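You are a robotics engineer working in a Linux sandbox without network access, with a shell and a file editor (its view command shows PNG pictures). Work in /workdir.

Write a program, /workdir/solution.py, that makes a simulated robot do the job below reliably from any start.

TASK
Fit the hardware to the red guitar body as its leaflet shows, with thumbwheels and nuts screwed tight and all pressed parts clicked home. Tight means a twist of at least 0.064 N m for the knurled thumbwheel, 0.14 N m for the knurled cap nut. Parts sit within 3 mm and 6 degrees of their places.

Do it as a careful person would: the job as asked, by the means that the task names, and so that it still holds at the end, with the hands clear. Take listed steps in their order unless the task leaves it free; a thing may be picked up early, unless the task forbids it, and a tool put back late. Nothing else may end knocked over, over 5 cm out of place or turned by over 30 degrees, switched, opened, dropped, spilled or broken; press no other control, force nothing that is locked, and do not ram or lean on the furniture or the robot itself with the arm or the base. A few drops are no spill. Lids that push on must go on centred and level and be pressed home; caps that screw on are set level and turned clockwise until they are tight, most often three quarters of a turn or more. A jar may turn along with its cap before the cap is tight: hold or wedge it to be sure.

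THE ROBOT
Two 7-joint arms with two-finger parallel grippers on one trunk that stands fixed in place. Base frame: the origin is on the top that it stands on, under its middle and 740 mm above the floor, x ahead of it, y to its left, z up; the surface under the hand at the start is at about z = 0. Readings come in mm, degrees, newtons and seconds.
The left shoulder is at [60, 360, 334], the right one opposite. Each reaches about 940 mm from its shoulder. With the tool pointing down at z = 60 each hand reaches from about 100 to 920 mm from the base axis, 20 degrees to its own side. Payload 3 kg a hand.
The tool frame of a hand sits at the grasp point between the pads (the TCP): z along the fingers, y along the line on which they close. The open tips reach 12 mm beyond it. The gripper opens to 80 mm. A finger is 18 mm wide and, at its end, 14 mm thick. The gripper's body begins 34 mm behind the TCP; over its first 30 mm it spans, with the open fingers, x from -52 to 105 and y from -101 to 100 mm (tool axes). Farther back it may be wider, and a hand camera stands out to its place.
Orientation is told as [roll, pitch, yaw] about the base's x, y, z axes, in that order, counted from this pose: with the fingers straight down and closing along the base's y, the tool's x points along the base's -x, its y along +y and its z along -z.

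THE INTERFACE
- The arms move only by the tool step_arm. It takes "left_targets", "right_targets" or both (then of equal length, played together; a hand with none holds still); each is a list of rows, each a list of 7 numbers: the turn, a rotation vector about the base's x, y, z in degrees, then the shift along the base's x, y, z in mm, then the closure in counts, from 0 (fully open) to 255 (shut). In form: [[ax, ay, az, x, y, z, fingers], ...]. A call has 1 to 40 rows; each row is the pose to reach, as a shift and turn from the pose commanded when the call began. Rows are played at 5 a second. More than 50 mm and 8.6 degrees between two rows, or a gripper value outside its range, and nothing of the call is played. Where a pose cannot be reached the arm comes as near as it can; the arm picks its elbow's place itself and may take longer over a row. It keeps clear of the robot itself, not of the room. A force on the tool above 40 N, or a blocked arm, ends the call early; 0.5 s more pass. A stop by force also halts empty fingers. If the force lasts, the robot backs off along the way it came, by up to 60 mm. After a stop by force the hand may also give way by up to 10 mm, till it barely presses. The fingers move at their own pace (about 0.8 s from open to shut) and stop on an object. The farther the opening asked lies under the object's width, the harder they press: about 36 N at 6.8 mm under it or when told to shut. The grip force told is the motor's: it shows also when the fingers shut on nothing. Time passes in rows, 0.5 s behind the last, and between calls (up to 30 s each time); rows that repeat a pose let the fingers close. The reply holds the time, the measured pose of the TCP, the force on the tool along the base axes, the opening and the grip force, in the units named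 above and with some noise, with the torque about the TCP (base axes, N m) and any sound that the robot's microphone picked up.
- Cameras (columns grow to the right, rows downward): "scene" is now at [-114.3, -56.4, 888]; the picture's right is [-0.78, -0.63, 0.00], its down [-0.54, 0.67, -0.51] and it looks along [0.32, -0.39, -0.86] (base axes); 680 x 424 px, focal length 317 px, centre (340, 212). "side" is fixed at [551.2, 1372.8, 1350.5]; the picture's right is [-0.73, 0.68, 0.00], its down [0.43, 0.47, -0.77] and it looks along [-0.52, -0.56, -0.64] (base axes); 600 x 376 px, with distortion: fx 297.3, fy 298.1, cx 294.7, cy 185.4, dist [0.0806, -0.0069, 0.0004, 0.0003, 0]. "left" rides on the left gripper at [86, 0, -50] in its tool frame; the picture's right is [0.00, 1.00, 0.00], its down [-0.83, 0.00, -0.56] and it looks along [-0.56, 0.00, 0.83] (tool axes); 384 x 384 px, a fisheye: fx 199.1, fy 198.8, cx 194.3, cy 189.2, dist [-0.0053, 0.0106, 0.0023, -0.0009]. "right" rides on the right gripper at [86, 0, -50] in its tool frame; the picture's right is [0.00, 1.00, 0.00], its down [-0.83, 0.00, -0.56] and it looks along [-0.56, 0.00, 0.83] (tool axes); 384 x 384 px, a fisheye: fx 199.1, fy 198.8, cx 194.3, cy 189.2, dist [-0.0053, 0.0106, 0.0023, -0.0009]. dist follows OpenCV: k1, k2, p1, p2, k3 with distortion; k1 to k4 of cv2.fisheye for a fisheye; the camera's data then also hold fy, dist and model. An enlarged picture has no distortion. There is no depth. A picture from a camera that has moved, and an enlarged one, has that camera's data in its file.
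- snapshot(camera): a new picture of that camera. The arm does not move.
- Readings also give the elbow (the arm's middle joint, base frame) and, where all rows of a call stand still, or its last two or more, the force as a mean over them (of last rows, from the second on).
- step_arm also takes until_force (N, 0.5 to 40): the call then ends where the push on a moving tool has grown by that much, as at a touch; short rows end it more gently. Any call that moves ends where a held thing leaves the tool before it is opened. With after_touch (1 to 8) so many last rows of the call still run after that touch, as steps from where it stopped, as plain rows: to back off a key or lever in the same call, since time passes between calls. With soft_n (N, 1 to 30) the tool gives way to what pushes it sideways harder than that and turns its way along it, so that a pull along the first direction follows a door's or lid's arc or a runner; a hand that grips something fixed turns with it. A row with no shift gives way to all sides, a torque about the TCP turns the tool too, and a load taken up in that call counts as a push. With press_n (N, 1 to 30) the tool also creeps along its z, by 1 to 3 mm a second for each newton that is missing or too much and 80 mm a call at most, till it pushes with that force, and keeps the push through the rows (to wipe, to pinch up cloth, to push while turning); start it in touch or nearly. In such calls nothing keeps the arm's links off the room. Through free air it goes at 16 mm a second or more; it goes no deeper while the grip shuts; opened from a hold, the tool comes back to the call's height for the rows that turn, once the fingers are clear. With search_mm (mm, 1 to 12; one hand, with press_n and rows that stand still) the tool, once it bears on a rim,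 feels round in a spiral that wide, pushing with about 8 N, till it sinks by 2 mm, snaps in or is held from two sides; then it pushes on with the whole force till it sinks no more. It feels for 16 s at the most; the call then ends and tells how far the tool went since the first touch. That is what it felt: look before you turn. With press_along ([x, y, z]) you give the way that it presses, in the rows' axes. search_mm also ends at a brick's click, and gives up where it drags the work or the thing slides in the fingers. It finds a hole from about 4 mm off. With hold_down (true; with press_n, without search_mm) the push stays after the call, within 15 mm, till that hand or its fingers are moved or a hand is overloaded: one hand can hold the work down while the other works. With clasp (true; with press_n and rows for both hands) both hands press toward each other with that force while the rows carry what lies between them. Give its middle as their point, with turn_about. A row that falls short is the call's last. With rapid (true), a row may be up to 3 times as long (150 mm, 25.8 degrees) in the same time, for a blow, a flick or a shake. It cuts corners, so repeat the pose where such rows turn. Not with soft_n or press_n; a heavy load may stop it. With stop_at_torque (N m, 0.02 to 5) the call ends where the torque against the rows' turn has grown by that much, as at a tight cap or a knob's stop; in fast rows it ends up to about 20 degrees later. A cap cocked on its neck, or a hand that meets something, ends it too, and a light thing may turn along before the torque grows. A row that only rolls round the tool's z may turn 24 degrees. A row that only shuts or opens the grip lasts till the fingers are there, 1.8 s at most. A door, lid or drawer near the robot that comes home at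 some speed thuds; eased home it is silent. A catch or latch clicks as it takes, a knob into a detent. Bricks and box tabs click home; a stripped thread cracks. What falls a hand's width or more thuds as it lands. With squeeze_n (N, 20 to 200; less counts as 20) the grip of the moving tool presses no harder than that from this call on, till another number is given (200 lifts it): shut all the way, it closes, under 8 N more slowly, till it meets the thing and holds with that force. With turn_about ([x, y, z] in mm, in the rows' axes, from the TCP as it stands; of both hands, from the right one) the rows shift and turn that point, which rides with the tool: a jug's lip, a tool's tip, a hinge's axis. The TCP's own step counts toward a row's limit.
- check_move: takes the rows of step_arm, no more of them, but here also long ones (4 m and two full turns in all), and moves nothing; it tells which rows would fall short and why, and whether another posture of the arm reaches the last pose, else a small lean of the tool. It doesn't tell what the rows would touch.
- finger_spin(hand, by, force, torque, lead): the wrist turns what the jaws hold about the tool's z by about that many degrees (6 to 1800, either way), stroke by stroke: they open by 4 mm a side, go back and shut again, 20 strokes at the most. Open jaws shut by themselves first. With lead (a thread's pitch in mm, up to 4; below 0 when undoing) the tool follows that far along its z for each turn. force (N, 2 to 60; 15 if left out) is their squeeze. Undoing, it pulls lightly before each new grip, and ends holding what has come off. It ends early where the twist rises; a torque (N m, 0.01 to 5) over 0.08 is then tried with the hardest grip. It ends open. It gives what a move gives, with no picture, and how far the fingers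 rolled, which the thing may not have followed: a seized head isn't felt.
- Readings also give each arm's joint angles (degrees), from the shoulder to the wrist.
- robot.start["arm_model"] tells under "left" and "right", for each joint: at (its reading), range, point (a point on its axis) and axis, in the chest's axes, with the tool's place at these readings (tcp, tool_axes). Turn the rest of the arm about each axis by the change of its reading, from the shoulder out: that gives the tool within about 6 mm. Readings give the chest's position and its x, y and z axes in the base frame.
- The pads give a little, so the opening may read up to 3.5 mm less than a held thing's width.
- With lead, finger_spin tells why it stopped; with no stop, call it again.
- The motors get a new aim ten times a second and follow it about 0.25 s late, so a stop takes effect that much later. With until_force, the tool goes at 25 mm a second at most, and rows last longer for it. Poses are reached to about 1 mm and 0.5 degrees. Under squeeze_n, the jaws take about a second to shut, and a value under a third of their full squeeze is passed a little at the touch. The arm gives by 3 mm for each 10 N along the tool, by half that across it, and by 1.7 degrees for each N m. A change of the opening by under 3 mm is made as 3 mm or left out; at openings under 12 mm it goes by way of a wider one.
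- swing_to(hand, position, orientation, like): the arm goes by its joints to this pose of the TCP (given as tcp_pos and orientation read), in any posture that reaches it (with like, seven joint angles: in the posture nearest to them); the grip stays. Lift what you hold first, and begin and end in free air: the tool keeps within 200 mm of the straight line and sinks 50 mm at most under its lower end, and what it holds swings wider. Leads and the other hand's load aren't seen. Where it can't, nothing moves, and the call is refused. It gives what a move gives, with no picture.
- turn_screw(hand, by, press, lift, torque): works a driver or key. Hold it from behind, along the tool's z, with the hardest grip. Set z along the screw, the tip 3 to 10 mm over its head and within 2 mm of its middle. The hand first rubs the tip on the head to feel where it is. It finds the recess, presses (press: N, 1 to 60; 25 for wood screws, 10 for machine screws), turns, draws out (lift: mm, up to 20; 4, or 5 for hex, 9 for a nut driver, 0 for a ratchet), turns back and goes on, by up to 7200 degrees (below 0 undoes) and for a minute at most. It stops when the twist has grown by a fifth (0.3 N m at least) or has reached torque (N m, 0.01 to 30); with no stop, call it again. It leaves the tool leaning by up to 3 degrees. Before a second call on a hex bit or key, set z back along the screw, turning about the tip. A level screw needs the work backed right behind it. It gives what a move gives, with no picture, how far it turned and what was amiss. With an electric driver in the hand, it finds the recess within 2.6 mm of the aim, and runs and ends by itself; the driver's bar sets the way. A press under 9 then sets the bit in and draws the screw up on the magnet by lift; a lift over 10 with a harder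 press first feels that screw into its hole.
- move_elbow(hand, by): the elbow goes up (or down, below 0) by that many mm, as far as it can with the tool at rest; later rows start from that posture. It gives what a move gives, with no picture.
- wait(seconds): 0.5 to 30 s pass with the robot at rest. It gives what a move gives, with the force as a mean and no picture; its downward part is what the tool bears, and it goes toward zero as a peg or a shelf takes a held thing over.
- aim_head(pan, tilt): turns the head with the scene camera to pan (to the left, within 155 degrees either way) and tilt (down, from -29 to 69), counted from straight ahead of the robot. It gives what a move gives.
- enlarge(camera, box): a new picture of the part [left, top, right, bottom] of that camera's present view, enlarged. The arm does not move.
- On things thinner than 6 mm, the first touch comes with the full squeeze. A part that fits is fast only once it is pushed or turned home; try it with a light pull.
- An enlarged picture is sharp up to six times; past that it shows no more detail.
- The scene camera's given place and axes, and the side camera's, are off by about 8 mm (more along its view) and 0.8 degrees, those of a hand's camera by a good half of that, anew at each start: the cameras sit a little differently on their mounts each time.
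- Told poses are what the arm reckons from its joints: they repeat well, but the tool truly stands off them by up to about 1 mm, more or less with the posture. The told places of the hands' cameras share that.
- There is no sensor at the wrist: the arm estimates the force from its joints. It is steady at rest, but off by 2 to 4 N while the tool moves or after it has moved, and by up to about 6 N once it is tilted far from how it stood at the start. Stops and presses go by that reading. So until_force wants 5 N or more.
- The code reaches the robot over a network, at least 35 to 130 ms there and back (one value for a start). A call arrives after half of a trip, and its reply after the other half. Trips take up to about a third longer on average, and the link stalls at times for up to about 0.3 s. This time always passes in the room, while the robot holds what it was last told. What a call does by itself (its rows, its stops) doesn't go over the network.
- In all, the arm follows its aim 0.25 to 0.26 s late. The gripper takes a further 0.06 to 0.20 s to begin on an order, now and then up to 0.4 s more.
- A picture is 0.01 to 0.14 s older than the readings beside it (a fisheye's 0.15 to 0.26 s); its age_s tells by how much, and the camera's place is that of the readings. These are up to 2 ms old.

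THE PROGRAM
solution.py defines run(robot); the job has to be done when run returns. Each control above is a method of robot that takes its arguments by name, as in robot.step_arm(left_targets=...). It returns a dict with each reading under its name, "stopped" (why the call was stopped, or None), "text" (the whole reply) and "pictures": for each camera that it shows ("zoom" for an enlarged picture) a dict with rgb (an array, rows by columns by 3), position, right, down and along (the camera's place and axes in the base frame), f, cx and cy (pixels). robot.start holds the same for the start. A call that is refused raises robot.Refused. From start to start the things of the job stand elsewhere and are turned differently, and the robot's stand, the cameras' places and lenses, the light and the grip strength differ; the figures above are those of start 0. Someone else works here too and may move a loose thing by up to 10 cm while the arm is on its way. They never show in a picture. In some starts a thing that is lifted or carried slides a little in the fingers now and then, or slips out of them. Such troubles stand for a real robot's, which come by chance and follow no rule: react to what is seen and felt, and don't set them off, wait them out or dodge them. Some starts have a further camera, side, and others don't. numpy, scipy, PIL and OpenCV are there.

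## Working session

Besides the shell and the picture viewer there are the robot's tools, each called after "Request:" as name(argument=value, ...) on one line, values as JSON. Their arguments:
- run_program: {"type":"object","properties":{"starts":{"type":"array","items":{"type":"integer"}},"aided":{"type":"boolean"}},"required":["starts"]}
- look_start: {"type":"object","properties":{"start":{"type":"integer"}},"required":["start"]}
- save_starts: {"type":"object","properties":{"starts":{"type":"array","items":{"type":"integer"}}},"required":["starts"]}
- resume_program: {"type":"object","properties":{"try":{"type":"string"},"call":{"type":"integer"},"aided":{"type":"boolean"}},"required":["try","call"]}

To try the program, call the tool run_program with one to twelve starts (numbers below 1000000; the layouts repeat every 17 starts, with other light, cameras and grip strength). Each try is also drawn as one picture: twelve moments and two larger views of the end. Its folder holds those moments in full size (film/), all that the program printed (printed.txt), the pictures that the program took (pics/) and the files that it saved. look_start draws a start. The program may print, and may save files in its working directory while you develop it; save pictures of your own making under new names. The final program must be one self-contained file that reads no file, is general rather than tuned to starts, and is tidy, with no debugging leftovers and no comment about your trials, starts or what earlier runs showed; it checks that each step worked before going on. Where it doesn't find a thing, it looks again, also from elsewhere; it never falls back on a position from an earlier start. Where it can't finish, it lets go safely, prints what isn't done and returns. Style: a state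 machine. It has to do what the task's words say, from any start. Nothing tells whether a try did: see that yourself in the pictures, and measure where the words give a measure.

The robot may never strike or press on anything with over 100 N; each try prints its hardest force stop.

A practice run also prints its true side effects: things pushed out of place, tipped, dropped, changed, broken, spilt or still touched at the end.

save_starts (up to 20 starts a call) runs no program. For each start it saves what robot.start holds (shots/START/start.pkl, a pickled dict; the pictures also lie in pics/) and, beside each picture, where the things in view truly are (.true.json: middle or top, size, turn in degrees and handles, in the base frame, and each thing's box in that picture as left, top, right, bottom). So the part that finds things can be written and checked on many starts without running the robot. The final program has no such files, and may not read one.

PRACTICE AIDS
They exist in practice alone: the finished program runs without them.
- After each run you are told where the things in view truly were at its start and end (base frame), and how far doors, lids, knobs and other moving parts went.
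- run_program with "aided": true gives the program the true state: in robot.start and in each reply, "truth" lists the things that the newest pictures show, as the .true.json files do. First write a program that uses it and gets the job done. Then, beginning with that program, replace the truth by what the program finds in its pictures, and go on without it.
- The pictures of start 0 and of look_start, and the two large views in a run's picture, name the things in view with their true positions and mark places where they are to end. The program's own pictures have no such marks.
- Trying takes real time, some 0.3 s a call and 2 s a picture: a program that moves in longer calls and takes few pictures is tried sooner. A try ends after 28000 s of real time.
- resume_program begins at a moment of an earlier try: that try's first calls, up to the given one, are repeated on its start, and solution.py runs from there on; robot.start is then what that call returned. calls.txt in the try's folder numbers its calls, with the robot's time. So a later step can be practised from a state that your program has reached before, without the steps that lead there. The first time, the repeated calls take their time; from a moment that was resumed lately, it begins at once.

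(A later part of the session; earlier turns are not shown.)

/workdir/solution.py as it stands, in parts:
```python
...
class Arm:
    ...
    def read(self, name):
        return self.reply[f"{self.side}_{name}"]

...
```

View /workdir/pics/g1.png

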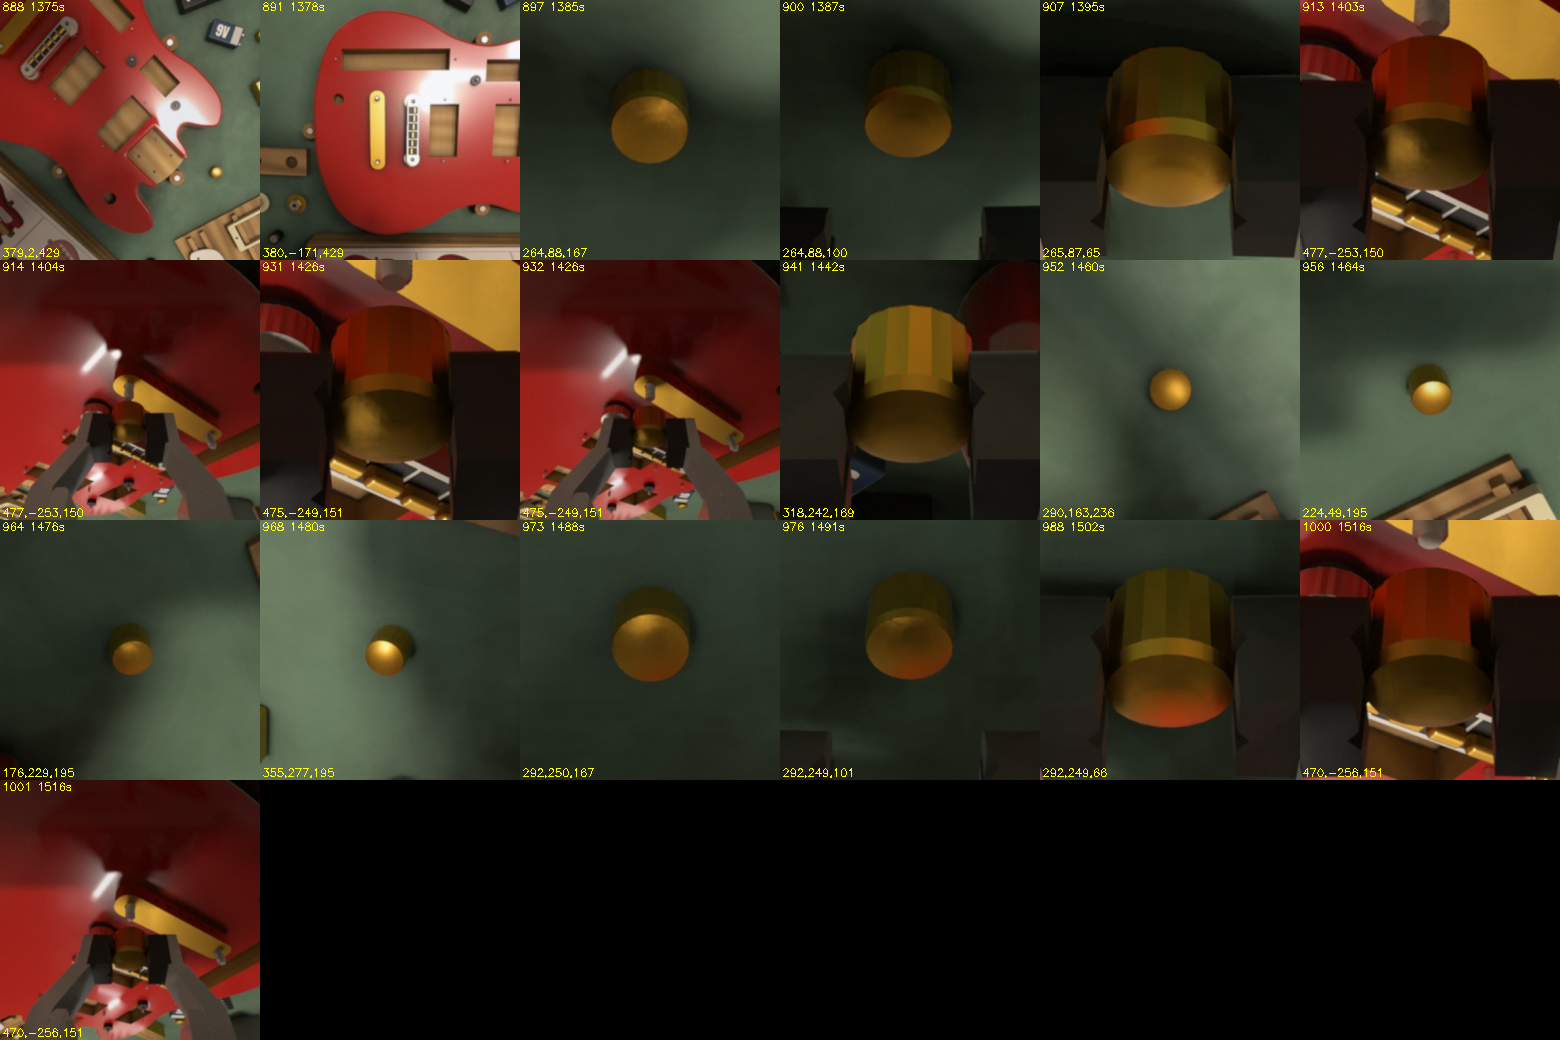

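Request:
run_program(starts=[820,821,822,823,824,825,826])

```text
start 820: the program ran to its end; ended at 3393 s after 2101 calls; force stops 0; side effects: none; picture: runs/047_start820/film.png
truly, at the start (base frame, mm): gold pickup middle [45.0, -220.0, 10.0], turned -35.0 degrees; black pickup middle [147.0, -233.0, 10.0], turned -7.0 degrees; preamp battery middle [312.0, 6.0, 9.0], turned 164.0 degrees; guitar bridge middle [367.0, -692.0, 8.0], turned 179.0 degrees; gold tailpiece middle [216.0, -760.0, 7.0], turned -99.0 degrees; cream pickup ring middle [343.0, -102.0, 18.0], turned -75.0 degrees; cream pickup ring middle [366.0, -183.0, 18.0], turned -75.0 degrees; white pickguard middle [446.0, -115.0, 16.0], turned -75.0 degrees; four-pot control panel middle [192.0, -823.0, 15.0], turned 180.0 degrees; black control knob middle [454.0, -406.0, 9.0], turned 51.0 degrees; black control knob middle [363.0, -829.0, 9.0], turned -87.0 degrees; black control knob middle [492.0, -721.0, 9.0], turned -35.0 degrees; black control knob middle [323.0, -707.0, 9.0], turned -7.0 degrees; toggle switch middle [108.0, -518.0, 19.0], turned 127.0 degrees; gold output jack middle [224.0, -663.0, 13.0], turned -100.0 degrees; knurled thumbwheel middle [65.0, -589.0, 4.0], turned -127.0 degrees
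truly, at the end (base frame, mm): gold pickup middle [330.0, -359.0, 48.0], turned 90.0 degrees; black pickup middle [331.0, -447.0, 48.0], turned -90.0 degrees; preamp battery middle [252.0, -368.0, 43.0], turned -90.0 degrees; guitar bridge middle [330.0, -491.0, 68.0], turned -90.0 degrees; gold tailpiece middle [330.0, -536.0, 57.0], turned -90.0 degrees; cream pickup ring middle [330.0, -359.0, 54.0], turned -90.0 degrees; cream pickup ring middle [330.0, -447.0, 54.0], turned -90.0 degrees; white pickguard middle [251.0, -367.0, 57.0], turned -90.0 degrees; four-pot control panel middle [238.0, -513.0, 52.0], turned 90.0 degrees; black control knob middle [238.0, -570.0, 64.0], turned 173.0 degrees; toggle switch middle [418.0, -300.0, 54.0], turned 50.0 degrees; orange switch cap middle [418.0, -300.0, 70.0], turned -76.0 degrees; knurled thumbwheel middle [367.0, -491.0, 57.0], turned -67.0 degrees; knurled cap nut middle [289.0, -537.0, 70.0], turned 106.0 degrees; knurled thumbwheel middle [293.0, -491.0, 57.0], turned 20.0 degrees; knurled cap nut middle [371.0, -537.0, 70.0], turned -40.0 degrees
PICK (knob): the hand did not get down to it
Step 2: the tailpiece is fitted (+0.3 mm, 0.91).
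Step 2: the thumbwheel is fitted (+0.2 mm, 0.72).
Step 2: the thumbwheel is fitted (+0.0 mm, 0.84).
Step 3: the bridge is fitted (+0.3 mm, 0.75).
Step 3: the cap nut is fitted (-0.2 mm, 0.63).
Step 3: the cap nut is fitted (-0.1 mm, 0.79).
Step 4: the battery is fitted (-0.2 mm, 0.95).
Step 4: the black pickup is fitted (-1.8 mm, 0.86).
Step 4: the gold pickup is fitted (-0.6 mm, 0.99).
Step 5: the pickguard is fitted (+0.3 mm, 1.07).
Step 5: the pickup ring is fitted (+0.2 mm, 1.21).
Step 5: the pickup ring is fitted (+0.3 mm, 1.22).
Step 6: the toggle switch is fitted (+0.3 mm, 0.60).
Step 6: the output jack is fitted (+0.3 mm, 0.63).
Step 6: the control panel is fitted (+0.2 mm, 0.74).
Step 7: the switch cap is fitted (-0.1 mm, 0.62).
Step 7: the knob is fitted (+0.0 mm, 0.78).
Step 7: the knob is fitted (+0.1 mm, 0.79).
Step 7: the knob is fitted (+0.2 mm, 0.78).
Step 7: the knob is fitted (-0.0 mm, 0.73).
Step 3: the bridge is fitted (+0.0 mm, 0.84).
All the hardware is fitted.

start 821: the program ran to its end; ended at 3977 s after 2542 calls; force stops 0; side effects: none; picture: runs/047_start821/film.png
truly, at the start (base frame, mm): gold pickup middle [153.0, 92.0, 10.0], turned -156.0 degrees; black pickup middle [403.0, 199.0, 10.0], turned -14.0 degrees; preamp battery middle [177.0, -64.0, 9.0], turned 112.0 degrees; guitar bridge middle [213.0, -434.0, 8.0], turned 180.0 degrees; gold tailpiece middle [186.0, -603.0, 7.0], turned 102.0 degrees; cream pickup ring middle [345.0, 48.0, 18.0], turned -99.0 degrees; cream pickup ring middle [332.0, -35.0, 18.0], turned -99.0 degrees; white pickguard middle [434.0, -7.0, 16.0], turned -99.0 degrees; four-pot control panel middle [298.0, -666.0, 15.0], turned 5.0 degrees; black control knob middle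 [505.0, -578.0, 9.0], turned 64.0 degrees; black control knob middle [255.0, -477.0, 9.0], turned -66.0 degrees; black control knob middle [346.0, -564.0, 9.0], turned -165.0 degrees; black control knob middle [313.0, -519.0, 9.0], turned -145.0 degrees; toggle switch middle [599.0, -600.0, 19.0], turned -151.0 degrees; orange switch cap middle [449.0, -626.0, 31.0], turned -89.0 degrees; gold output jack middle [537.0, -682.0, 13.0], turned -108.0 degrees
truly, at the end (base frame, mm): gold pickup middle [381.0, -209.0, 48.0], turned 90.0 degrees; black pickup middle [380.0, -297.0, 48.0], turned -90.0 degrees; preamp battery middle [302.0, -219.0, 43.0], turned -91.0 degrees; guitar bridge middle [380.0, -341.0, 68.0], turned -90.0 degrees; gold tailpiece middle [380.0, -387.0, 57.0], turned 90.0 degrees; cream pickup ring middle [380.0, -297.0, 54.0], turned 90.0 degrees; cream pickup ring middle [380.0, -209.0, 54.0], turned 90.0 degrees; white pickguard middle [301.0, -217.0, 57.0], turned -90.0 degrees; four-pot control panel middle [288.0, -363.0, 52.0], turned -90.0 degrees; black control knob middle [288.0, -420.0, 64.0], turned -130.0 degrees; black control knob middle [288.0, -344.0, 64.0], turned -136.0 degrees; black control knob middle [288.0, -382.0, 64.0], turned 118.0 degrees; black control knob middle [288.0, -306.0, 64.0], turned -26.0 degrees; toggle switch middle [468.0, -150.0, 54.0], turned -151.0 degrees; orange switch cap middle [468.0, -150.0, 70.0], turned -149.0 degrees; gold output jack middle [338.0, -440.0, 48.0], turned 102.0 degrees
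RAKE (tailpiece): the swing was stopped: stopped (right hand): the held thing left the tool; the commanded pose is now the measured one
SET_DOWN (knob): the move fell short: stopped in row 3 (right hand): the held thing left the tool; the commanded pose is now the measured one
The knob lies tipped by 90 degrees.
The knob lies tipped by 90 degrees.
SET_DOWN (knob): it has turned by 18 degrees in the fingers
The knob lies tipped by 90 degrees.
The knob lies tipped by 90 degrees.
The knob lies tipped by 90 degrees.
The knob lies tipped by 90 degrees.
The knob lies tipped by 90 degrees.
Step 2: the tailpiece is fitted (+0.3 mm, 0.95).
Step 2: the thumbwheel is fitted (+0.1 mm, 0.81).
Step 2: the thumbwheel is fitted (-0.0 mm, 0.68).
Step 3: the bridge is fitted (+0.2 mm, 0.77).
Step 3: the cap nut is fitted (-0.1 mm, 0.75).
Step 3: the cap nut is fitted (+0.0 mm, 0.83).
Step 4: the battery is fitted (+0.4 mm, 0.88).
Step 4: the black pickup is fitted (-1.6 mm, 0.85).
Step 4: the gold pickup is fitted (-0.6 mm, 1.01).
Step 5: the pickguard is fitted (+0.6 mm, 1.08).
Step 5: the pickup ring is fitted (+0.5 mm, 1.15).
Step 5: the pickup ring is fitted (+0.3 mm, 1.11).
Step 6: the toggle switch is fitted (-0.1 mm, 0.65).
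Step 6: the output jack is fitted (-0.1 mm, 0.68).
Step 6: the control panel is fitted (+0.3 mm, 0.72).
Step 7: the switch cap is fitted (+0.1 mm, 0.60).
Step 7: the knob is fitted (+0.2 mm, 0.82).
Step 7: the knob is fitted (-0.1 mm, 0.80).
Step 7: the knob is fitted (-0.1 mm, 0.76).
Step 7: the knob is fitted (-0.2 mm, 0.72).
Step 3: the bridge is fitted (+0.3 mm, 0.80).
All the hardware is fitted.

start 822: the program ran to its end; ended at 3477 s after 2221 calls; force stops 3, the hardest at 40 N; side effects: none; picture: runs/047_start822/film.png
truly, at the start (base frame, mm): gold pickup middle [160.0, -240.0, 10.0], turned 12.0 degrees; black pickup middle [106.0, -115.0, 10.0], turned -39.0 degrees; preamp battery middle [180.0, 88.0, 9.0], turned -23.0 degrees; guitar bridge middle [237.0, -523.0, 8.0], turned 146.0 degrees; gold tailpiece middle [670.0, -636.0, 7.0], turned -20.0 degrees; cream pickup ring middle [435.0, 95.0, 18.0], turned -80.0 degrees; cream pickup ring middle [449.0, 12.0, 18.0], turned -80.0 degrees; white pickguard middle [536.0, 72.0, 16.0], turned -80.0 degrees; four-pot control panel middle [80.0, -591.0, 15.0], turned 171.0 degrees; black control knob middle [511.0, -666.0, 9.0], turned 134.0 degrees; black control knob middle [442.0, -501.0, 9.0], turned -86.0 degrees; black control knob middle [656.0, -528.0, 9.0], turned 133.0 degrees; black control knob middle [403.0, -581.0, 9.0], turned -104.0 degrees; toggle switch middle [315.0, -593.0, 19.0], turned 61.0 degrees; orange switch cap middle [457.0, -655.0, 31.0], turned -90.0 degrees; gold output jack middle [306.0, -682.0, 13.0], turned 164.0 degrees
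truly, at the end (base frame, mm): gold pickup middle [380.0, -209.0, 48.0], turned 90.0 degrees; black pickup middle [381.0, -298.0, 48.0], turned 90.0 degrees; preamp battery middle [302.0, -218.0, 43.0], turned -90.0 degrees; guitar bridge middle [380.0, -341.0, 68.0], turned -90.0 degrees; gold tailpiece middle [380.0, -386.0, 57.0], turned 90.0 degrees; cream pickup ring middle [380.0, -209.0, 54.0], turned 91.0 degrees; cream pickup ring middle [380.0, -297.0, 54.0], turned -90.0 degrees; white pickguard middle [301.0, -217.0, 57.0], turned -90.0 degrees; four-pot control panel middle [288.0, -363.0, 52.0], turned 90.0 degrees; black control knob middle [288.0, -306.0, 64.0], turned 60.0 degrees; black control knob middle [288.0, -344.0, 64.0], turned -160.0 degrees; black control knob middle [288.0, -382.0, 64.0], turned -96.0 degrees; black control knob middle [288.0, -420.0, 64.0], turned 60.0 degrees; toggle switch middle [468.0, -150.0, 54.0], turned 69.0 degrees; orange switch cap middle [468.0, -150.0, 70.0], turned -93.0 degrees; gold output jack middle [338.0, -440.0, 48.0], turned 168.0 degrees
SET_DOWN (cap nut): it has turned by 11 degrees in the fingers
Step 2: the tailpiece is fitted (+0.0 mm, 0.94).
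LOCATE (thumbwheel): it is not where it was
Step 2: the thumbwheel is fitted (-0.2 mm, 0.77).
Step 2: the thumbwheel is fitted (+0.0 mm, 0.94).
Step 3: the bridge is fitted (+0.2 mm, 0.84).
Step 3: the cap nut is fitted (+0.0 mm, 0.69).
Step 3: the cap nut is fitted (-0.2 mm, 0.72).
Step 4: the battery is fitted (+0.1 mm, 1.05).
Step 4: the black pickup is fitted (-1.7 mm, 0.89).
Step 4: the gold pickup is fitted (-1.2 mm, 0.99).
Step 5: the pickguard is fitted (+0.3 mm, 1.10).
Step 5: the pickup ring is fitted (+0.3 mm, 1.28).
Step 5: the pickup ring is fitted (+0.3 mm, 1.22).
Step 6: the toggle switch is fitted (+0.3 mm, 0.64).
The output jack is not home yet (+1.1 mm, 0.59).
Step 6: the output jack is fitted (+0.1 mm, 0.65).
Step 6: the control panel is fitted (-0.1 mm, 0.71).
Step 7: the switch cap is fitted (+0.2 mm, 0.59).
Step 7: the knob is fitted (+0.1 mm, 0.76).
Step 7: the knob is fitted (+0.1 mm, 0.82).
Step 7: the knob is fitted (+0.4 mm, 0.94).
Step 7: the knob is fitted (+0.0 mm, 0.67).
Step 3: the bridge is fitted (+0.1 mm, 0.87).
All the hardware is fitted.

start 823: the program ran to its end; ended at 3535 s after 2155 calls; force stops 0; side effects: none; picture: runs/047_start823/film.png
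truly, at the start (base frame, mm): gold pickup middle [192.0, 50.0, 10.0], turned -114.0 degrees; black pickup middle [166.0, -208.0, 10.0], turned -50.0 degrees; preamp battery middle [306.0, -136.0, 9.0], turned 23.0 degrees; guitar bridge middle [197.0, -422.0, 8.0], turned -22.0 degrees; gold tailpiece middle [126.0, -620.0, 7.0], turned -163.0 degrees; cream pickup ring middle [446.0, 28.0, 18.0], turned -110.0 degrees; cream pickup ring middle [417.0, -51.0, 18.0], turned -110.0 degrees; white pickguard middle [523.0, -42.0, 16.0], turned -110.0 degrees; four-pot control panel middle [315.0, -748.0, 15.0], turned 3.0 degrees; black control knob middle [327.0, -582.0, 9.0], turned -94.0 degrees; black control knob middle [463.0, -575.0, 9.0], turned 75.0 degrees; black control knob middle [575.0, -690.0, 9.0], turned -67.0 degrees; black control knob middle [613.0, -736.0, 9.0], turned -123.0 degrees; toggle switch middle [678.0, -762.0, 19.0], turned 127.0 degrees; orange switch cap middle [465.0, -738.0, 31.0], turned -87.0 degrees; gold output jack middle [367.0, -644.0, 13.0], turned -80.0 degrees
truly, at the end (base frame, mm): gold pickup middle [381.0, -309.0, 48.0], turned 91.0 degrees; black pickup middle [381.0, -398.0, 48.0], turned 90.0 degrees; preamp battery middle [301.0, -318.0, 43.0], turned -90.0 degrees; guitar bridge middle [380.0, -441.0, 68.0], turned 90.0 degrees; gold tailpiece middle [380.0, -487.0, 57.0], turned -90.0 degrees; cream pickup ring middle [380.0, -309.0, 54.0], turned 90.0 degrees; cream pickup ring middle [380.0, -397.0, 54.0], turned 90.0 degrees; white pickguard middle [301.0, -317.0, 57.0], turned -90.0 degrees; four-pot control panel middle [288.0, -463.0, 52.0], turned -90.0 degrees; black control knob middle [288.0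, -444.0, 64.0], turned -92.0 degrees; black control knob middle [288.0, -482.0, 64.0], turned -150.0 degrees; black control knob middle [288.0, -520.0, 64.0], turned 173.0 degrees; black control knob middle [288.0, -406.0, 64.0], turned -167.0 degrees; toggle switch middle [468.0, -250.0, 54.0], turned 120.0 degrees; orange switch cap middle [468.0, -250.0, 70.0], turned -22.0 degrees; gold output jack middle [338.0, -540.0, 48.0], turned -18.0 degrees
PICK (tailpiece): it has slipped out of the fingers
The tailpiece lies tipped by 90 degrees.
RAKE (tailpiece): the hand did not get down to it
Step 2: the tailpiece is fitted (-0.1 mm, 0.98).
Step 2: the thumbwheel is fitted (+0.1 mm, 0.83).
Step 2: the thumbwheel is fitted (-0.0 mm, 0.89).
Step 3: the bridge is fitted (+0.1 mm, 0.84).
Step 3: the cap nut is fitted (-0.3 mm, 0.68).
Step 3: the cap nut is fitted (+0.1 mm, 0.73).
Step 4: the battery is fitted (-0.4 mm, 1.02).
Step 4: the black pickup is fitted (-0.6 mm, 0.75).
Step 4: the gold pickup is fitted (-1.4 mm, 1.01).
Step 5: the pickguard is fitted (+0.2 mm, 1.18).
Step 5: the pickup ring is fitted (+0.2 mm, 1.28).
INSERT (pickup ring): the move fell short: stopped in row 2 (right hand): the held thing left the tool; the commanded pose is now the measured one
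Step 5: the pickup ring is fitted (+0.3 mm, 1.17).
Step 6: the toggle switch is fitted (-0.1 mm, 0.64).
Step 6: the output jack is fitted (-0.1 mm, 0.73).
Step 6: the control panel is fitted (+0.1 mm, 0.73).
Step 7: the switch cap is fitted (-0.2 mm, 0.62).
Step 7: the knob is fitted (+0.2 mm, 0.88).
Step 7: the knob is fitted (+0.1 mm, 0.86).
Step 7: the knob is fitted (+0.2 mm, 0.93).
Step 7: the knob is fitted (+0.2 mm, 0.85).
Step 3: the bridge is fitted (+0.2 mm, 0.82).
All the hardware is fitted.

start 824: the program ran to its end; ended at 3489 s after 2284 calls; force stops 2, the hardest at 40 N; side effects: none; picture: runs/047_start824/film.png
truly, at the start (base frame, mm): gold pickup middle [233.0, 151.0, 10.0], turned 17.0 degrees; black pickup middle [143.0, 86.0, 10.0], turned -49.0 degrees; preamp battery middle [183.0, -48.0, 9.0], turned 81.0 degrees; guitar bridge middle [360.0, -530.0, 8.0], turned -175.0 degrees; gold tailpiece middle [194.0, -227.0, 7.0], turned -123.0 degrees; cream pickup ring middle [401.0, 97.0, 18.0], turned -121.0 degrees; cream pickup ring middle [357.0, 25.0, 18.0], turned -121.0 degrees; white pickguard middle [462.0, 13.0, 16.0], turned -121.0 degrees; four-pot control panel middle [203.0, -631.0, 15.0], turned 52.0 degrees; black control knob middle [142.0, -458.0, 9.0], turned -11.0 degrees; black control knob middle [504.0, -477.0, 9.0], turned -42.0 degrees; black control knob middle [242.0, -471.0, 9.0], turned -40.0 degrees; black control knob middle [674.0, -535.0, 9.0], turned -49.0 degrees; toggle switch middle [524.0, -266.0, 19.0], turned 132.0 degrees; orange switch cap middle [422.0, -608.0, 31.0], turned -90.0 degrees; gold output jack middle [661.0, -666.0, 13.0], turned -95.0 degrees
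truly, at the end (base frame, mm): gold pickup middle [380.0, -209.0, 48.0], turned -90.0 degrees; black pickup middle [380.0, -297.0, 48.0], turned -90.0 degrees; preamp battery middle [302.0, -219.0, 43.0], turned -90.0 degrees; guitar bridge middle [380.0, -341.0, 68.0], turned -90.0 degrees; gold tailpiece middle [381.0, -387.0, 57.0], turned 90.0 degrees; cream pickup ring middle [380.0, -297.0, 54.0], turned 90.0 degrees; cream pickup ring middle [380.0, -209.0, 54.0], turned 90.0 degrees; white pickguard middle [301.0, -217.0, 57.0], turned -90.0 degrees; four-pot control panel middle [288.0, -363.0, 52.0], turned -90.0 degrees; black control knob middle [288.0, -344.0, 64.0], turned -85.0 degrees; black control knob middle [288.0, -382.0, 64.0], turned 96.0 degrees; black control knob middle [288.0, -306.0, 64.0], turned -80.0 degrees; black control knob middle [288.0, -420.0, 64.0], turned 116.0 degrees; toggle switch middle [468.0, -150.0, 54.0], turned 120.0 degrees; orange switch cap middle [468.0, -150.0, 70.0], turned -75.0 degrees; gold output jack middle [338.0, -440.0, 48.0], turned -171.0 degrees
PICK (output jack): it has slipped out of the fingers
The output jack lies tipped by 59 degrees.
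PICK (output jack): the fingers shut to 0.0 mm
The output jack lies tipped by 59 degrees.
PICK (output jack): the fingers shut to 0.0 mm
The output jack lies tipped by 59 degrees.
Step 2: the tailpiece is fitted (+0.2 mm, 0.94).
Step 2: the thumbwheel is fitted (+0.3 mm, 0.77).
Step 2: the thumbwheel is fitted (-0.1 mm, 0.81).
Step 3: the bridge is fitted (+0.1 mm, 0.72).
Step 3: the cap nut is fitted (+0.0 mm, 0.84).
Step 3: the cap nut is fitted (+0.2 mm, 0.77).
Step 4: the battery is fitted (+0.4 mm, 0.92).
Step 4: the black pickup is fitted (-1.0 mm, 0.75).
Step 4: the gold pickup is fitted (-0.9 mm, 1.04).
Step 5: the pickguard is fitted (+0.5 mm, 1.12).
Step 5: the pickup ring is fitted (+0.6 mm, 1.03).
Step 5: the pickup ring is fitted (+0.2 mm, 1.16).
Step 6: the toggle switch is fitted (+0.2 mm, 0.61).
Step 6: the output jack is fitted (+0.1 mm, 0.69).
Step 6: the control panel is fitted (+0.1 mm, 0.72).
Step 7: the switch cap is fitted (-0.1 mm, 0.63).
Step 7: the knob is fitted (+0.3 mm, 0.83).
Step 7: the knob is fitted (+0.2 mm, 0.83).
Step 7: the knob is fitted (-0.1 mm, 0.80).
Step 7: the knob is fitted (-0.2 mm, 0.76).
Step 3: the bridge is fitted (-0.1 mm, 0.80).
All the hardware is fitted.

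start 825: the program ran to its end; ended at 3193 s after 2043 calls; force stops 2, the hardest at 40 N; side effects: none; picture: runs/047_start825/film.png
truly, at the start (base frame, mm): gold pickup middle [188.0, 61.0, 10.0], turned -107.0 degrees; black pickup middle [98.0, -106.0, 10.0], turned -132.0 degrees; preamp battery middle [611.0, -16.0, 9.0], turned -142.0 degrees; guitar bridge middle [279.0, -632.0, 8.0], turned -95.0 degrees; gold tailpiece middle [285.0, -690.0, 7.0], turned -90.0 degrees; cream pickup ring middle [385.0, -8.0, 18.0], turned -90.0 degrees; cream pickup ring middle [385.0, -92.0, 18.0], turned -90.0 degrees; white pickguard middle [481.0, -48.0, 16.0], turned -90.0 degrees; four-pot control panel middle [283.0, -762.0, 15.0], turned 22.0 degrees; black control knob middle [147.0, -542.0, 9.0], turned 2.0 degrees; black control knob middle [581.0, -643.0, 9.0], turned 132.0 degrees; black control knob middle [541.0, -637.0, 9.0], turned -91.0 degrees; black control knob middle [511.0, -587.0, 9.0], turned 18.0 degrees; toggle switch middle [197.0, -584.0, 19.0], turned -97.0 degrees; orange switch cap middle [420.0, -751.0, 31.0], turned -83.0 degrees; gold output jack middle [507.0, -751.0, 13.0], turned 160.0 degrees
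truly, at the end (base frame, mm): gold pickup middle [381.0, -308.0, 48.0], turned 90.0 degrees; black pickup middle [381.0, -397.0, 48.0], turned -90.0 degrees; preamp battery middle [303.0, -319.0, 43.0], turned -90.0 degrees; guitar bridge middle [380.0, -441.0, 68.0], turned -90.0 degrees; gold tailpiece middle [381.0, -487.0, 57.0], turned -90.0 degrees; cream pickup ring middle [380.0, -309.0, 54.0], turned 90.0 degrees; cream pickup ring middle [380.0, -397.0, 54.0], turned -90.0 degrees; white pickguard middle [301.0, -317.0, 57.0], turned -90.0 degrees; four-pot control panel middle [288.0, -463.0, 52.0], turned -90.0 degrees; black control knob middle [288.0, -444.0, 64.0], turned -180.0 degrees; toggle switch middle [468.0, -250.0, 54.0], turned -90.0 degrees; orange switch cap middle [468.0, -250.0, 70.0], turned 145.0 degrees; gold output jack middle [338.0, -540.0, 48.0], turned -166.0 degrees; knurled thumbwheel middle [417.0, -441.0, 57.0], turned 176.0 degrees; knurled cap nut middle [421.0, -487.0, 70.0], turned 135.0 degrees; knurled thumbwheel middle [343.0, -441.0, 57.0], turned 113.0 degrees
Step 2: the tailpiece is fitted (+0.2 mm, 1.00).
Step 2: the thumbwheel is fitted (-0.0 mm, 0.84).
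Step 2: the thumbwheel is fitted (+0.1 mm, 0.80).
Step 3: the bridge is fitted (+0.2 mm, 0.87).
Step 3: the cap nut is fitted (+0.0 mm, 0.70).
Step 3: the cap nut is fitted (+0.2 mm, 0.64).
Step 4: the battery is fitted (-0.1 mm, 1.00).
Step 4: the black pickup is fitted (-1.7 mm, 0.82).
Step 4: the gold pickup is fitted (-1.4 mm, 1.05).
Step 5: the pickguard is fitted (+0.2 mm, 1.19).
The pickup ring is not home yet (+0.1 mm, 0.79).
The pickup ring is not home yet (-2.7 mm, 0.74).
The pickup ring is not home yet (+5.7 mm, 0.63).
Step 5: the pickup ring is fitted (+0.3 mm, 1.07).
Step 5: the pickup ring is fitted (+0.2 mm, 1.20).
Step 6: the toggle switch is fitted (+0.1 mm, 0.61).
Step 6: the output jack is fitted (+0.3 mm, 0.66).
Step 6: the control panel is fitted (+0.0 mm, 0.72).
Step 7: the switch cap is fitted (-0.0 mm, 0.66).
Step 7: the knob is fitted (-0.0 mm, 0.88).
Step 7: the knob is fitted (+0.2 mm, 0.90).
Step 7: the knob is fitted (+0.3 mm, 0.88).
Step 7: the knob is fitted (+0.4 mm, 0.88).
Step 3: the bridge is fitted (+0.1 mm, 0.90).
All the hardware is fitted.

start 826: the program ran to its end; ended at 3883 s after 2397 calls; force stops 3, the hardest at 40 N; side effects: none; picture: runs/047_start826/film.png
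truly, at the start (base frame, mm): gold pickup middle [112.0, 189.0, 10.0], turned 87.0 degrees; black pickup middle [153.0, 22.0, 10.0], turned -112.0 degrees; preamp battery middle [425.0, -86.0, 9.0], turned -102.0 degrees; guitar bridge middle [189.0, -396.0, 8.0], turned 27.0 degrees; gold tailpiece middle [210.0, -244.0, 7.0], turned 51.0 degrees; cream pickup ring middle [380.0, 129.0, 18.0], turned -109.0 degrees; cream pickup ring middle [353.0, 49.0, 18.0], turned -109.0 degrees; white pickguard middle [458.0, 61.0, 16.0], turned -109.0 degrees; four-pot control panel middle [238.0, -659.0, 15.0], turned 1.0 degrees; black control knob middle [579.0, -536.0, 9.0], turned -90.0 degrees; black control knob middle [250.0, -474.0, 9.0], turned -105.0 degrees; black control knob middle [514.0, -461.0, 9.0], turned -99.0 degrees; black control knob middle [191.0, -607.0, 9.0], turned 40.0 degrees; toggle switch middle [525.0, -594.0, 19.0], turned 11.0 degrees; orange switch cap middle [442.0, -636.0, 31.0], turned -93.0 degrees; gold output jack middle [367.0, -589.0, 13.0], turned -81.0 degrees
truly, at the end (base frame, mm): gold pickup middle [381.0, -209.0, 48.0], turned 90.0 degrees; black pickup middle [380.0, -297.0, 48.0], turned 90.0 degrees; preamp battery middle [302.0, -219.0, 43.0], turned -90.0 degrees; guitar bridge middle [380.0, -341.0, 68.0], turned 90.0 degrees; gold tailpiece middle [381.0, -386.0, 57.0], turned -90.0 degrees; cream pickup ring middle [380.0, -209.0, 54.0], turned 90.0 degrees; cream pickup ring middle [380.0, -297.0, 54.0], turned 90.0 degrees; white pickguard middle [301.0, -217.0, 57.0], turned -90.0 degrees; four-pot control panel middle [288.0, -363.0, 52.0], turned -90.0 degrees; black control knob middle [288.0, -382.0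, 64.0], turned 0.0 degrees; black control knob middle [288.0, -344.0, 64.0], turned -76.0 degrees; black control knob middle [288.0, -420.0, 64.0], turned 39.0 degrees; black control knob middle [288.0, -306.0, 64.0], turned 85.0 degrees; toggle switch middle [468.0, -150.0, 54.0], turned 0.0 degrees; orange switch cap middle [468.0, -150.0, 70.0], turned -108.0 degrees; gold output jack middle [338.0, -440.0, 48.0], turned -111.0 degrees
LOCATE (cap nut): it is not where it was
PICK (knob): the move fell short: stopped in row 1 (right hand): the force on the tool passed its limit at 40 N (the readings are from after the stop); the commanded pose is now the measured one
Step 2: the tailpiece is fitted (+0.4 mm, 0.97).
Step 2: the thumbwheel is fitted (+0.4 mm, 0.77).
Step 2: the thumbwheel is fitted (+0.3 mm, 0.94).
Step 3: the bridge is fitted (+0.3 mm, 0.85).
Step 3: the cap nut is fitted (-0.3 mm, 0.69).
Step 3: the cap nut is fitted (+0.1 mm, 0.73).
Step 4: the battery is fitted (-0.2 mm, 1.13).
Step 4: the black pickup is fitted (-1.7 mm, 0.81).
Step 4: the gold pickup is fitted (-1.2 mm, 0.96).
Step 5: the pickguard is fitted (+0.2 mm, 1.22).
Step 5: the pickup ring is fitted (+0.3 mm, 1.13).
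Step 5: the pickup ring is fitted (+0.2 mm, 1.20).
Step 6: the toggle switch is fitted (+0.1 mm, 0.62).
Step 6: the output jack is fitted (+0.3 mm, 0.74).
Step 6: the control panel is fitted (-0.2 mm, 0.71).
Step 7: the switch cap is fitted (-0.0 mm, 0.62).
Step 7: the knob is fitted (+0.1 mm, 0.85).
Step 7: the knob is fitted (+0.1 mm, 0.90).
Step 7: the knob is fitted (-0.1 mm, 0.81).
Step 7: the knob is fitted (-0.1 mm, 0.81).
Step 3: the bridge is fitted (+0.1 mm, 0.88).
All the hardware is fitted.
```

```bash
cd /workdir; cmp solution.py runs/047_start820/solution.py && cmp solution.py runs/045_start810/solution.py && echo same; python3 - <<'E'
import glob,cv2,re,numpy as np
ims=[]
for s in range(820,827):
    fs=sorted(glob.glob('runs/047_start%d/pics/*_zoom.png'%s),key=lambda f:int(f.split('/')[-1].split('_')[0]))
    for f in (fs[-2],fs[-3]):
        im=cv2.resize(cv2.imread(f),(380,380),interpolation=cv2.INTER_AREA); cv2.putText(im,str(s),(5,20),0,0.7,(0,255,255),2); ims.append(im)
    t=np.array([float(l.split()[1]) for l in open('runs/047_start%d/calls.txt'%s) if 'finger_spin' in l])
    print(s,'strokes',[len(g) for g in np.split(t,np.flatnonzero(np.diff(t)>40)+1)])
ims+=[ims[0]*0]*2
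cv2.imwrite('pics/end47.png',np.vstack([np.hstack(ims[k:k+4]) for k in range(0,16,4)]))
n={f.split('/')[1][-3:]:len(re.findall('slipped out|left the tool',open(f).read())) for f in sorted(glob.glob('runs/04[57]_*/printed.txt'))}
print('slips',n,sum(n.values()),'in',sum(v>0 for v in n.values()),'of',len(n))
E
grep -nE "^(import|from) " solution.py; grep -nE "open\(|pickle|truth|\.load\(|sys\.|imread|imwrite" solution.py; sed -n 1,22p solution.py
```

```text
same
820 strokes [16, 16, 24, 24]
821 strokes [16, 16, 26, 27]
822 strokes [16, 16, 23, 26]
823 strokes [16, 16, 23, 24]
824 strokes [16, 16, 24, 23]
825 strokes [16, 16, 23, 24]
826 strokes [16, 16, 24, 25]
slips {'810': 2, '811': 2, '812': 1, '813': 1, '814': 0, '815': 0, '816': 1, '817': 1, '818': 3, '819': 0, '820': 0, '821': 2, '822': 0, '823': 2, '824': 1, '825': 0, '826': 0} 16 in 10 of 17
5:import copy
6:import itertools
7:from collections import Counter
8:from dataclasses import dataclass, field, replace
9:from enum import Enum
10:from functools import cache, cached_property
12:import cv2
13:import numpy as np
14:from scipy.optimize import least_squares
15:from scipy.spatial.transform import Rotation
"""Fits the hardware to the red guitar body in the order of its leaflet.

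Lengths are in mm and angles in degrees. Poses are 4 x 4 matrices in the robot's base frame.
"""
import copy
import itertools
from collections import Counter
from dataclasses import dataclass, field, replace
from enum import Enum
from functools import cache, cached_property

import cv2
import numpy as np
from scipy.optimize import least_squares
from scipy.spatial.transform import Rotation

UP = np.array([0.0, 0.0, 1.0])
FINGERS_DOWN = np.diag([-1.0, 1.0, -1.0, 1.0])


class Setback(Exception):
    """A step did not work; the state machine decides how to go on."""
```

View /workdir/pics/end47.png

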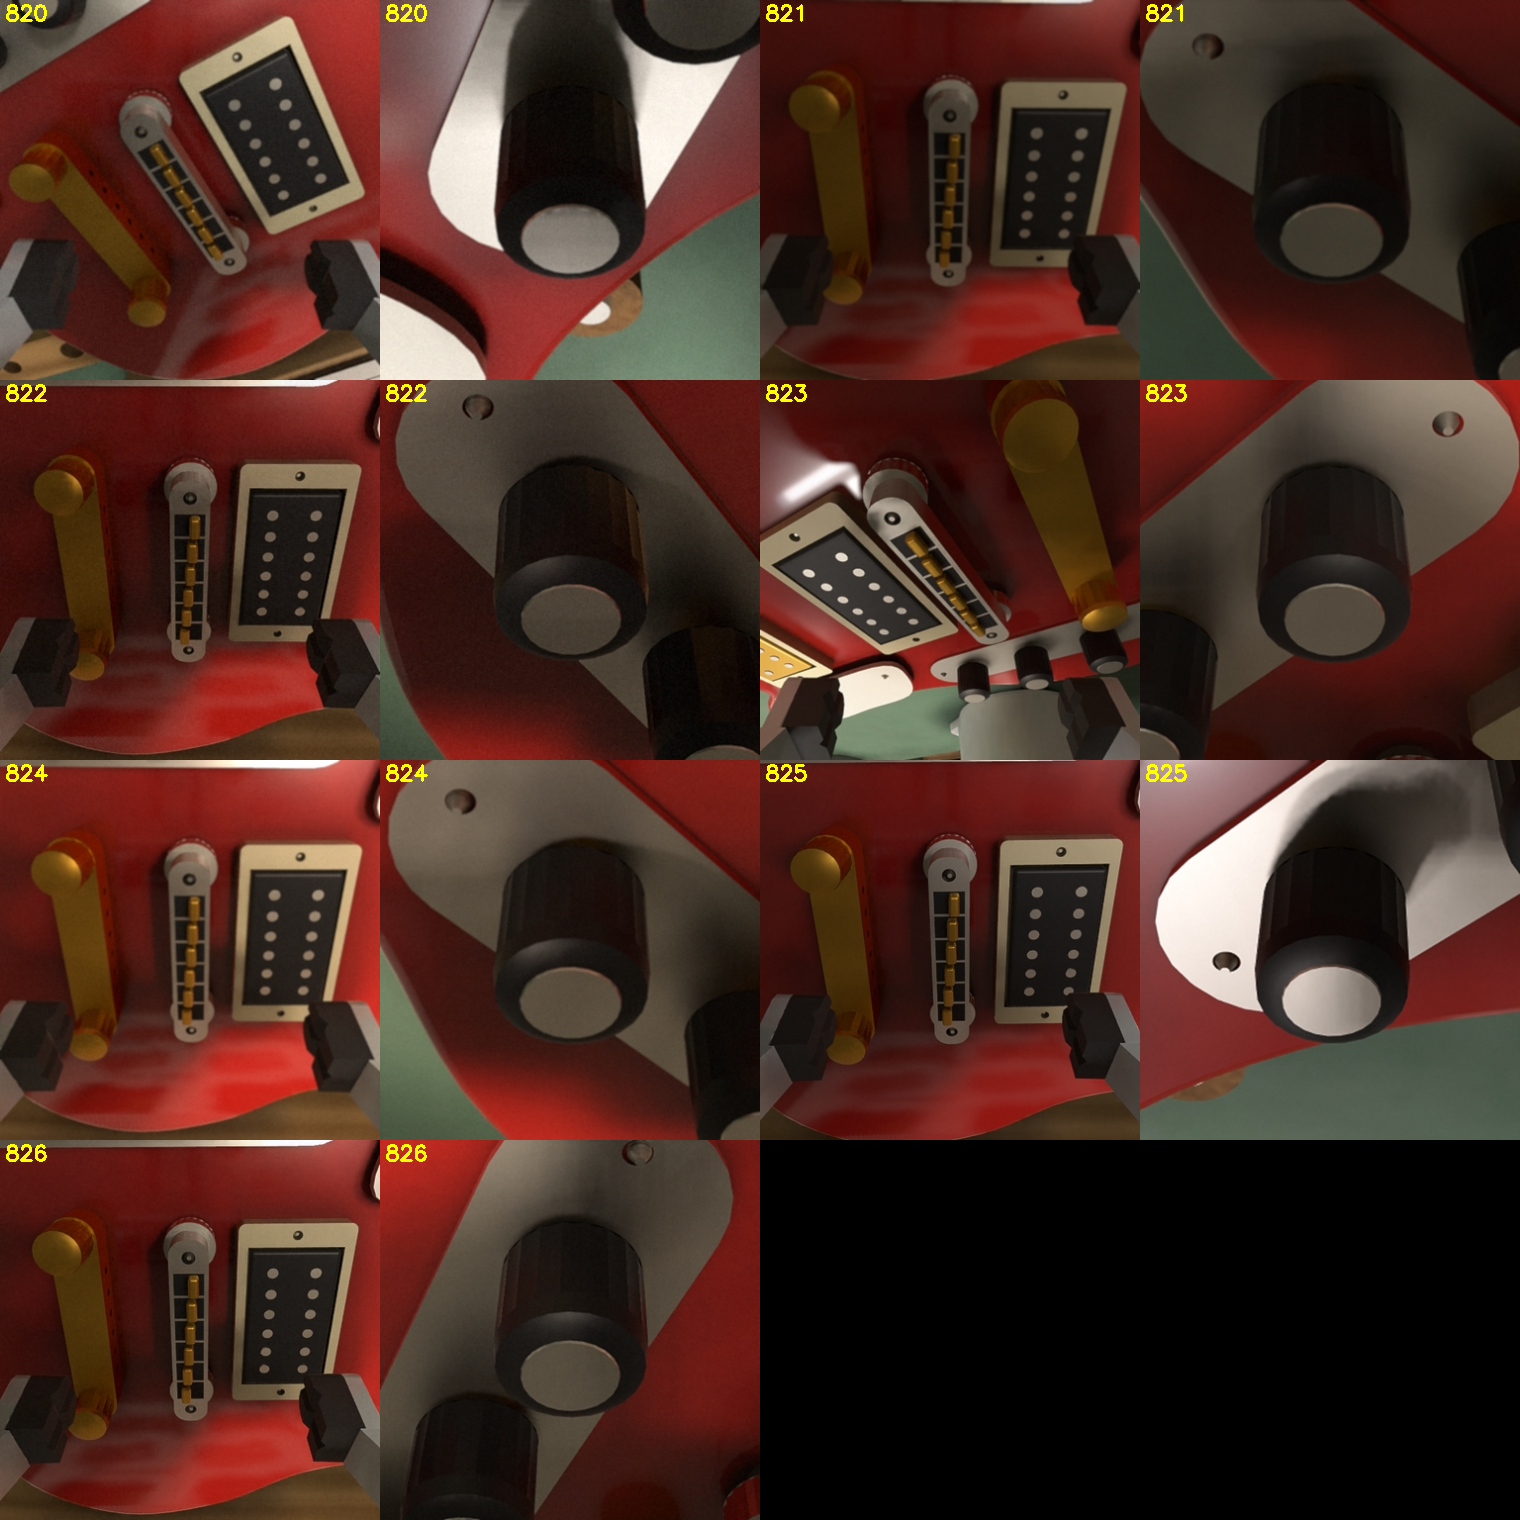

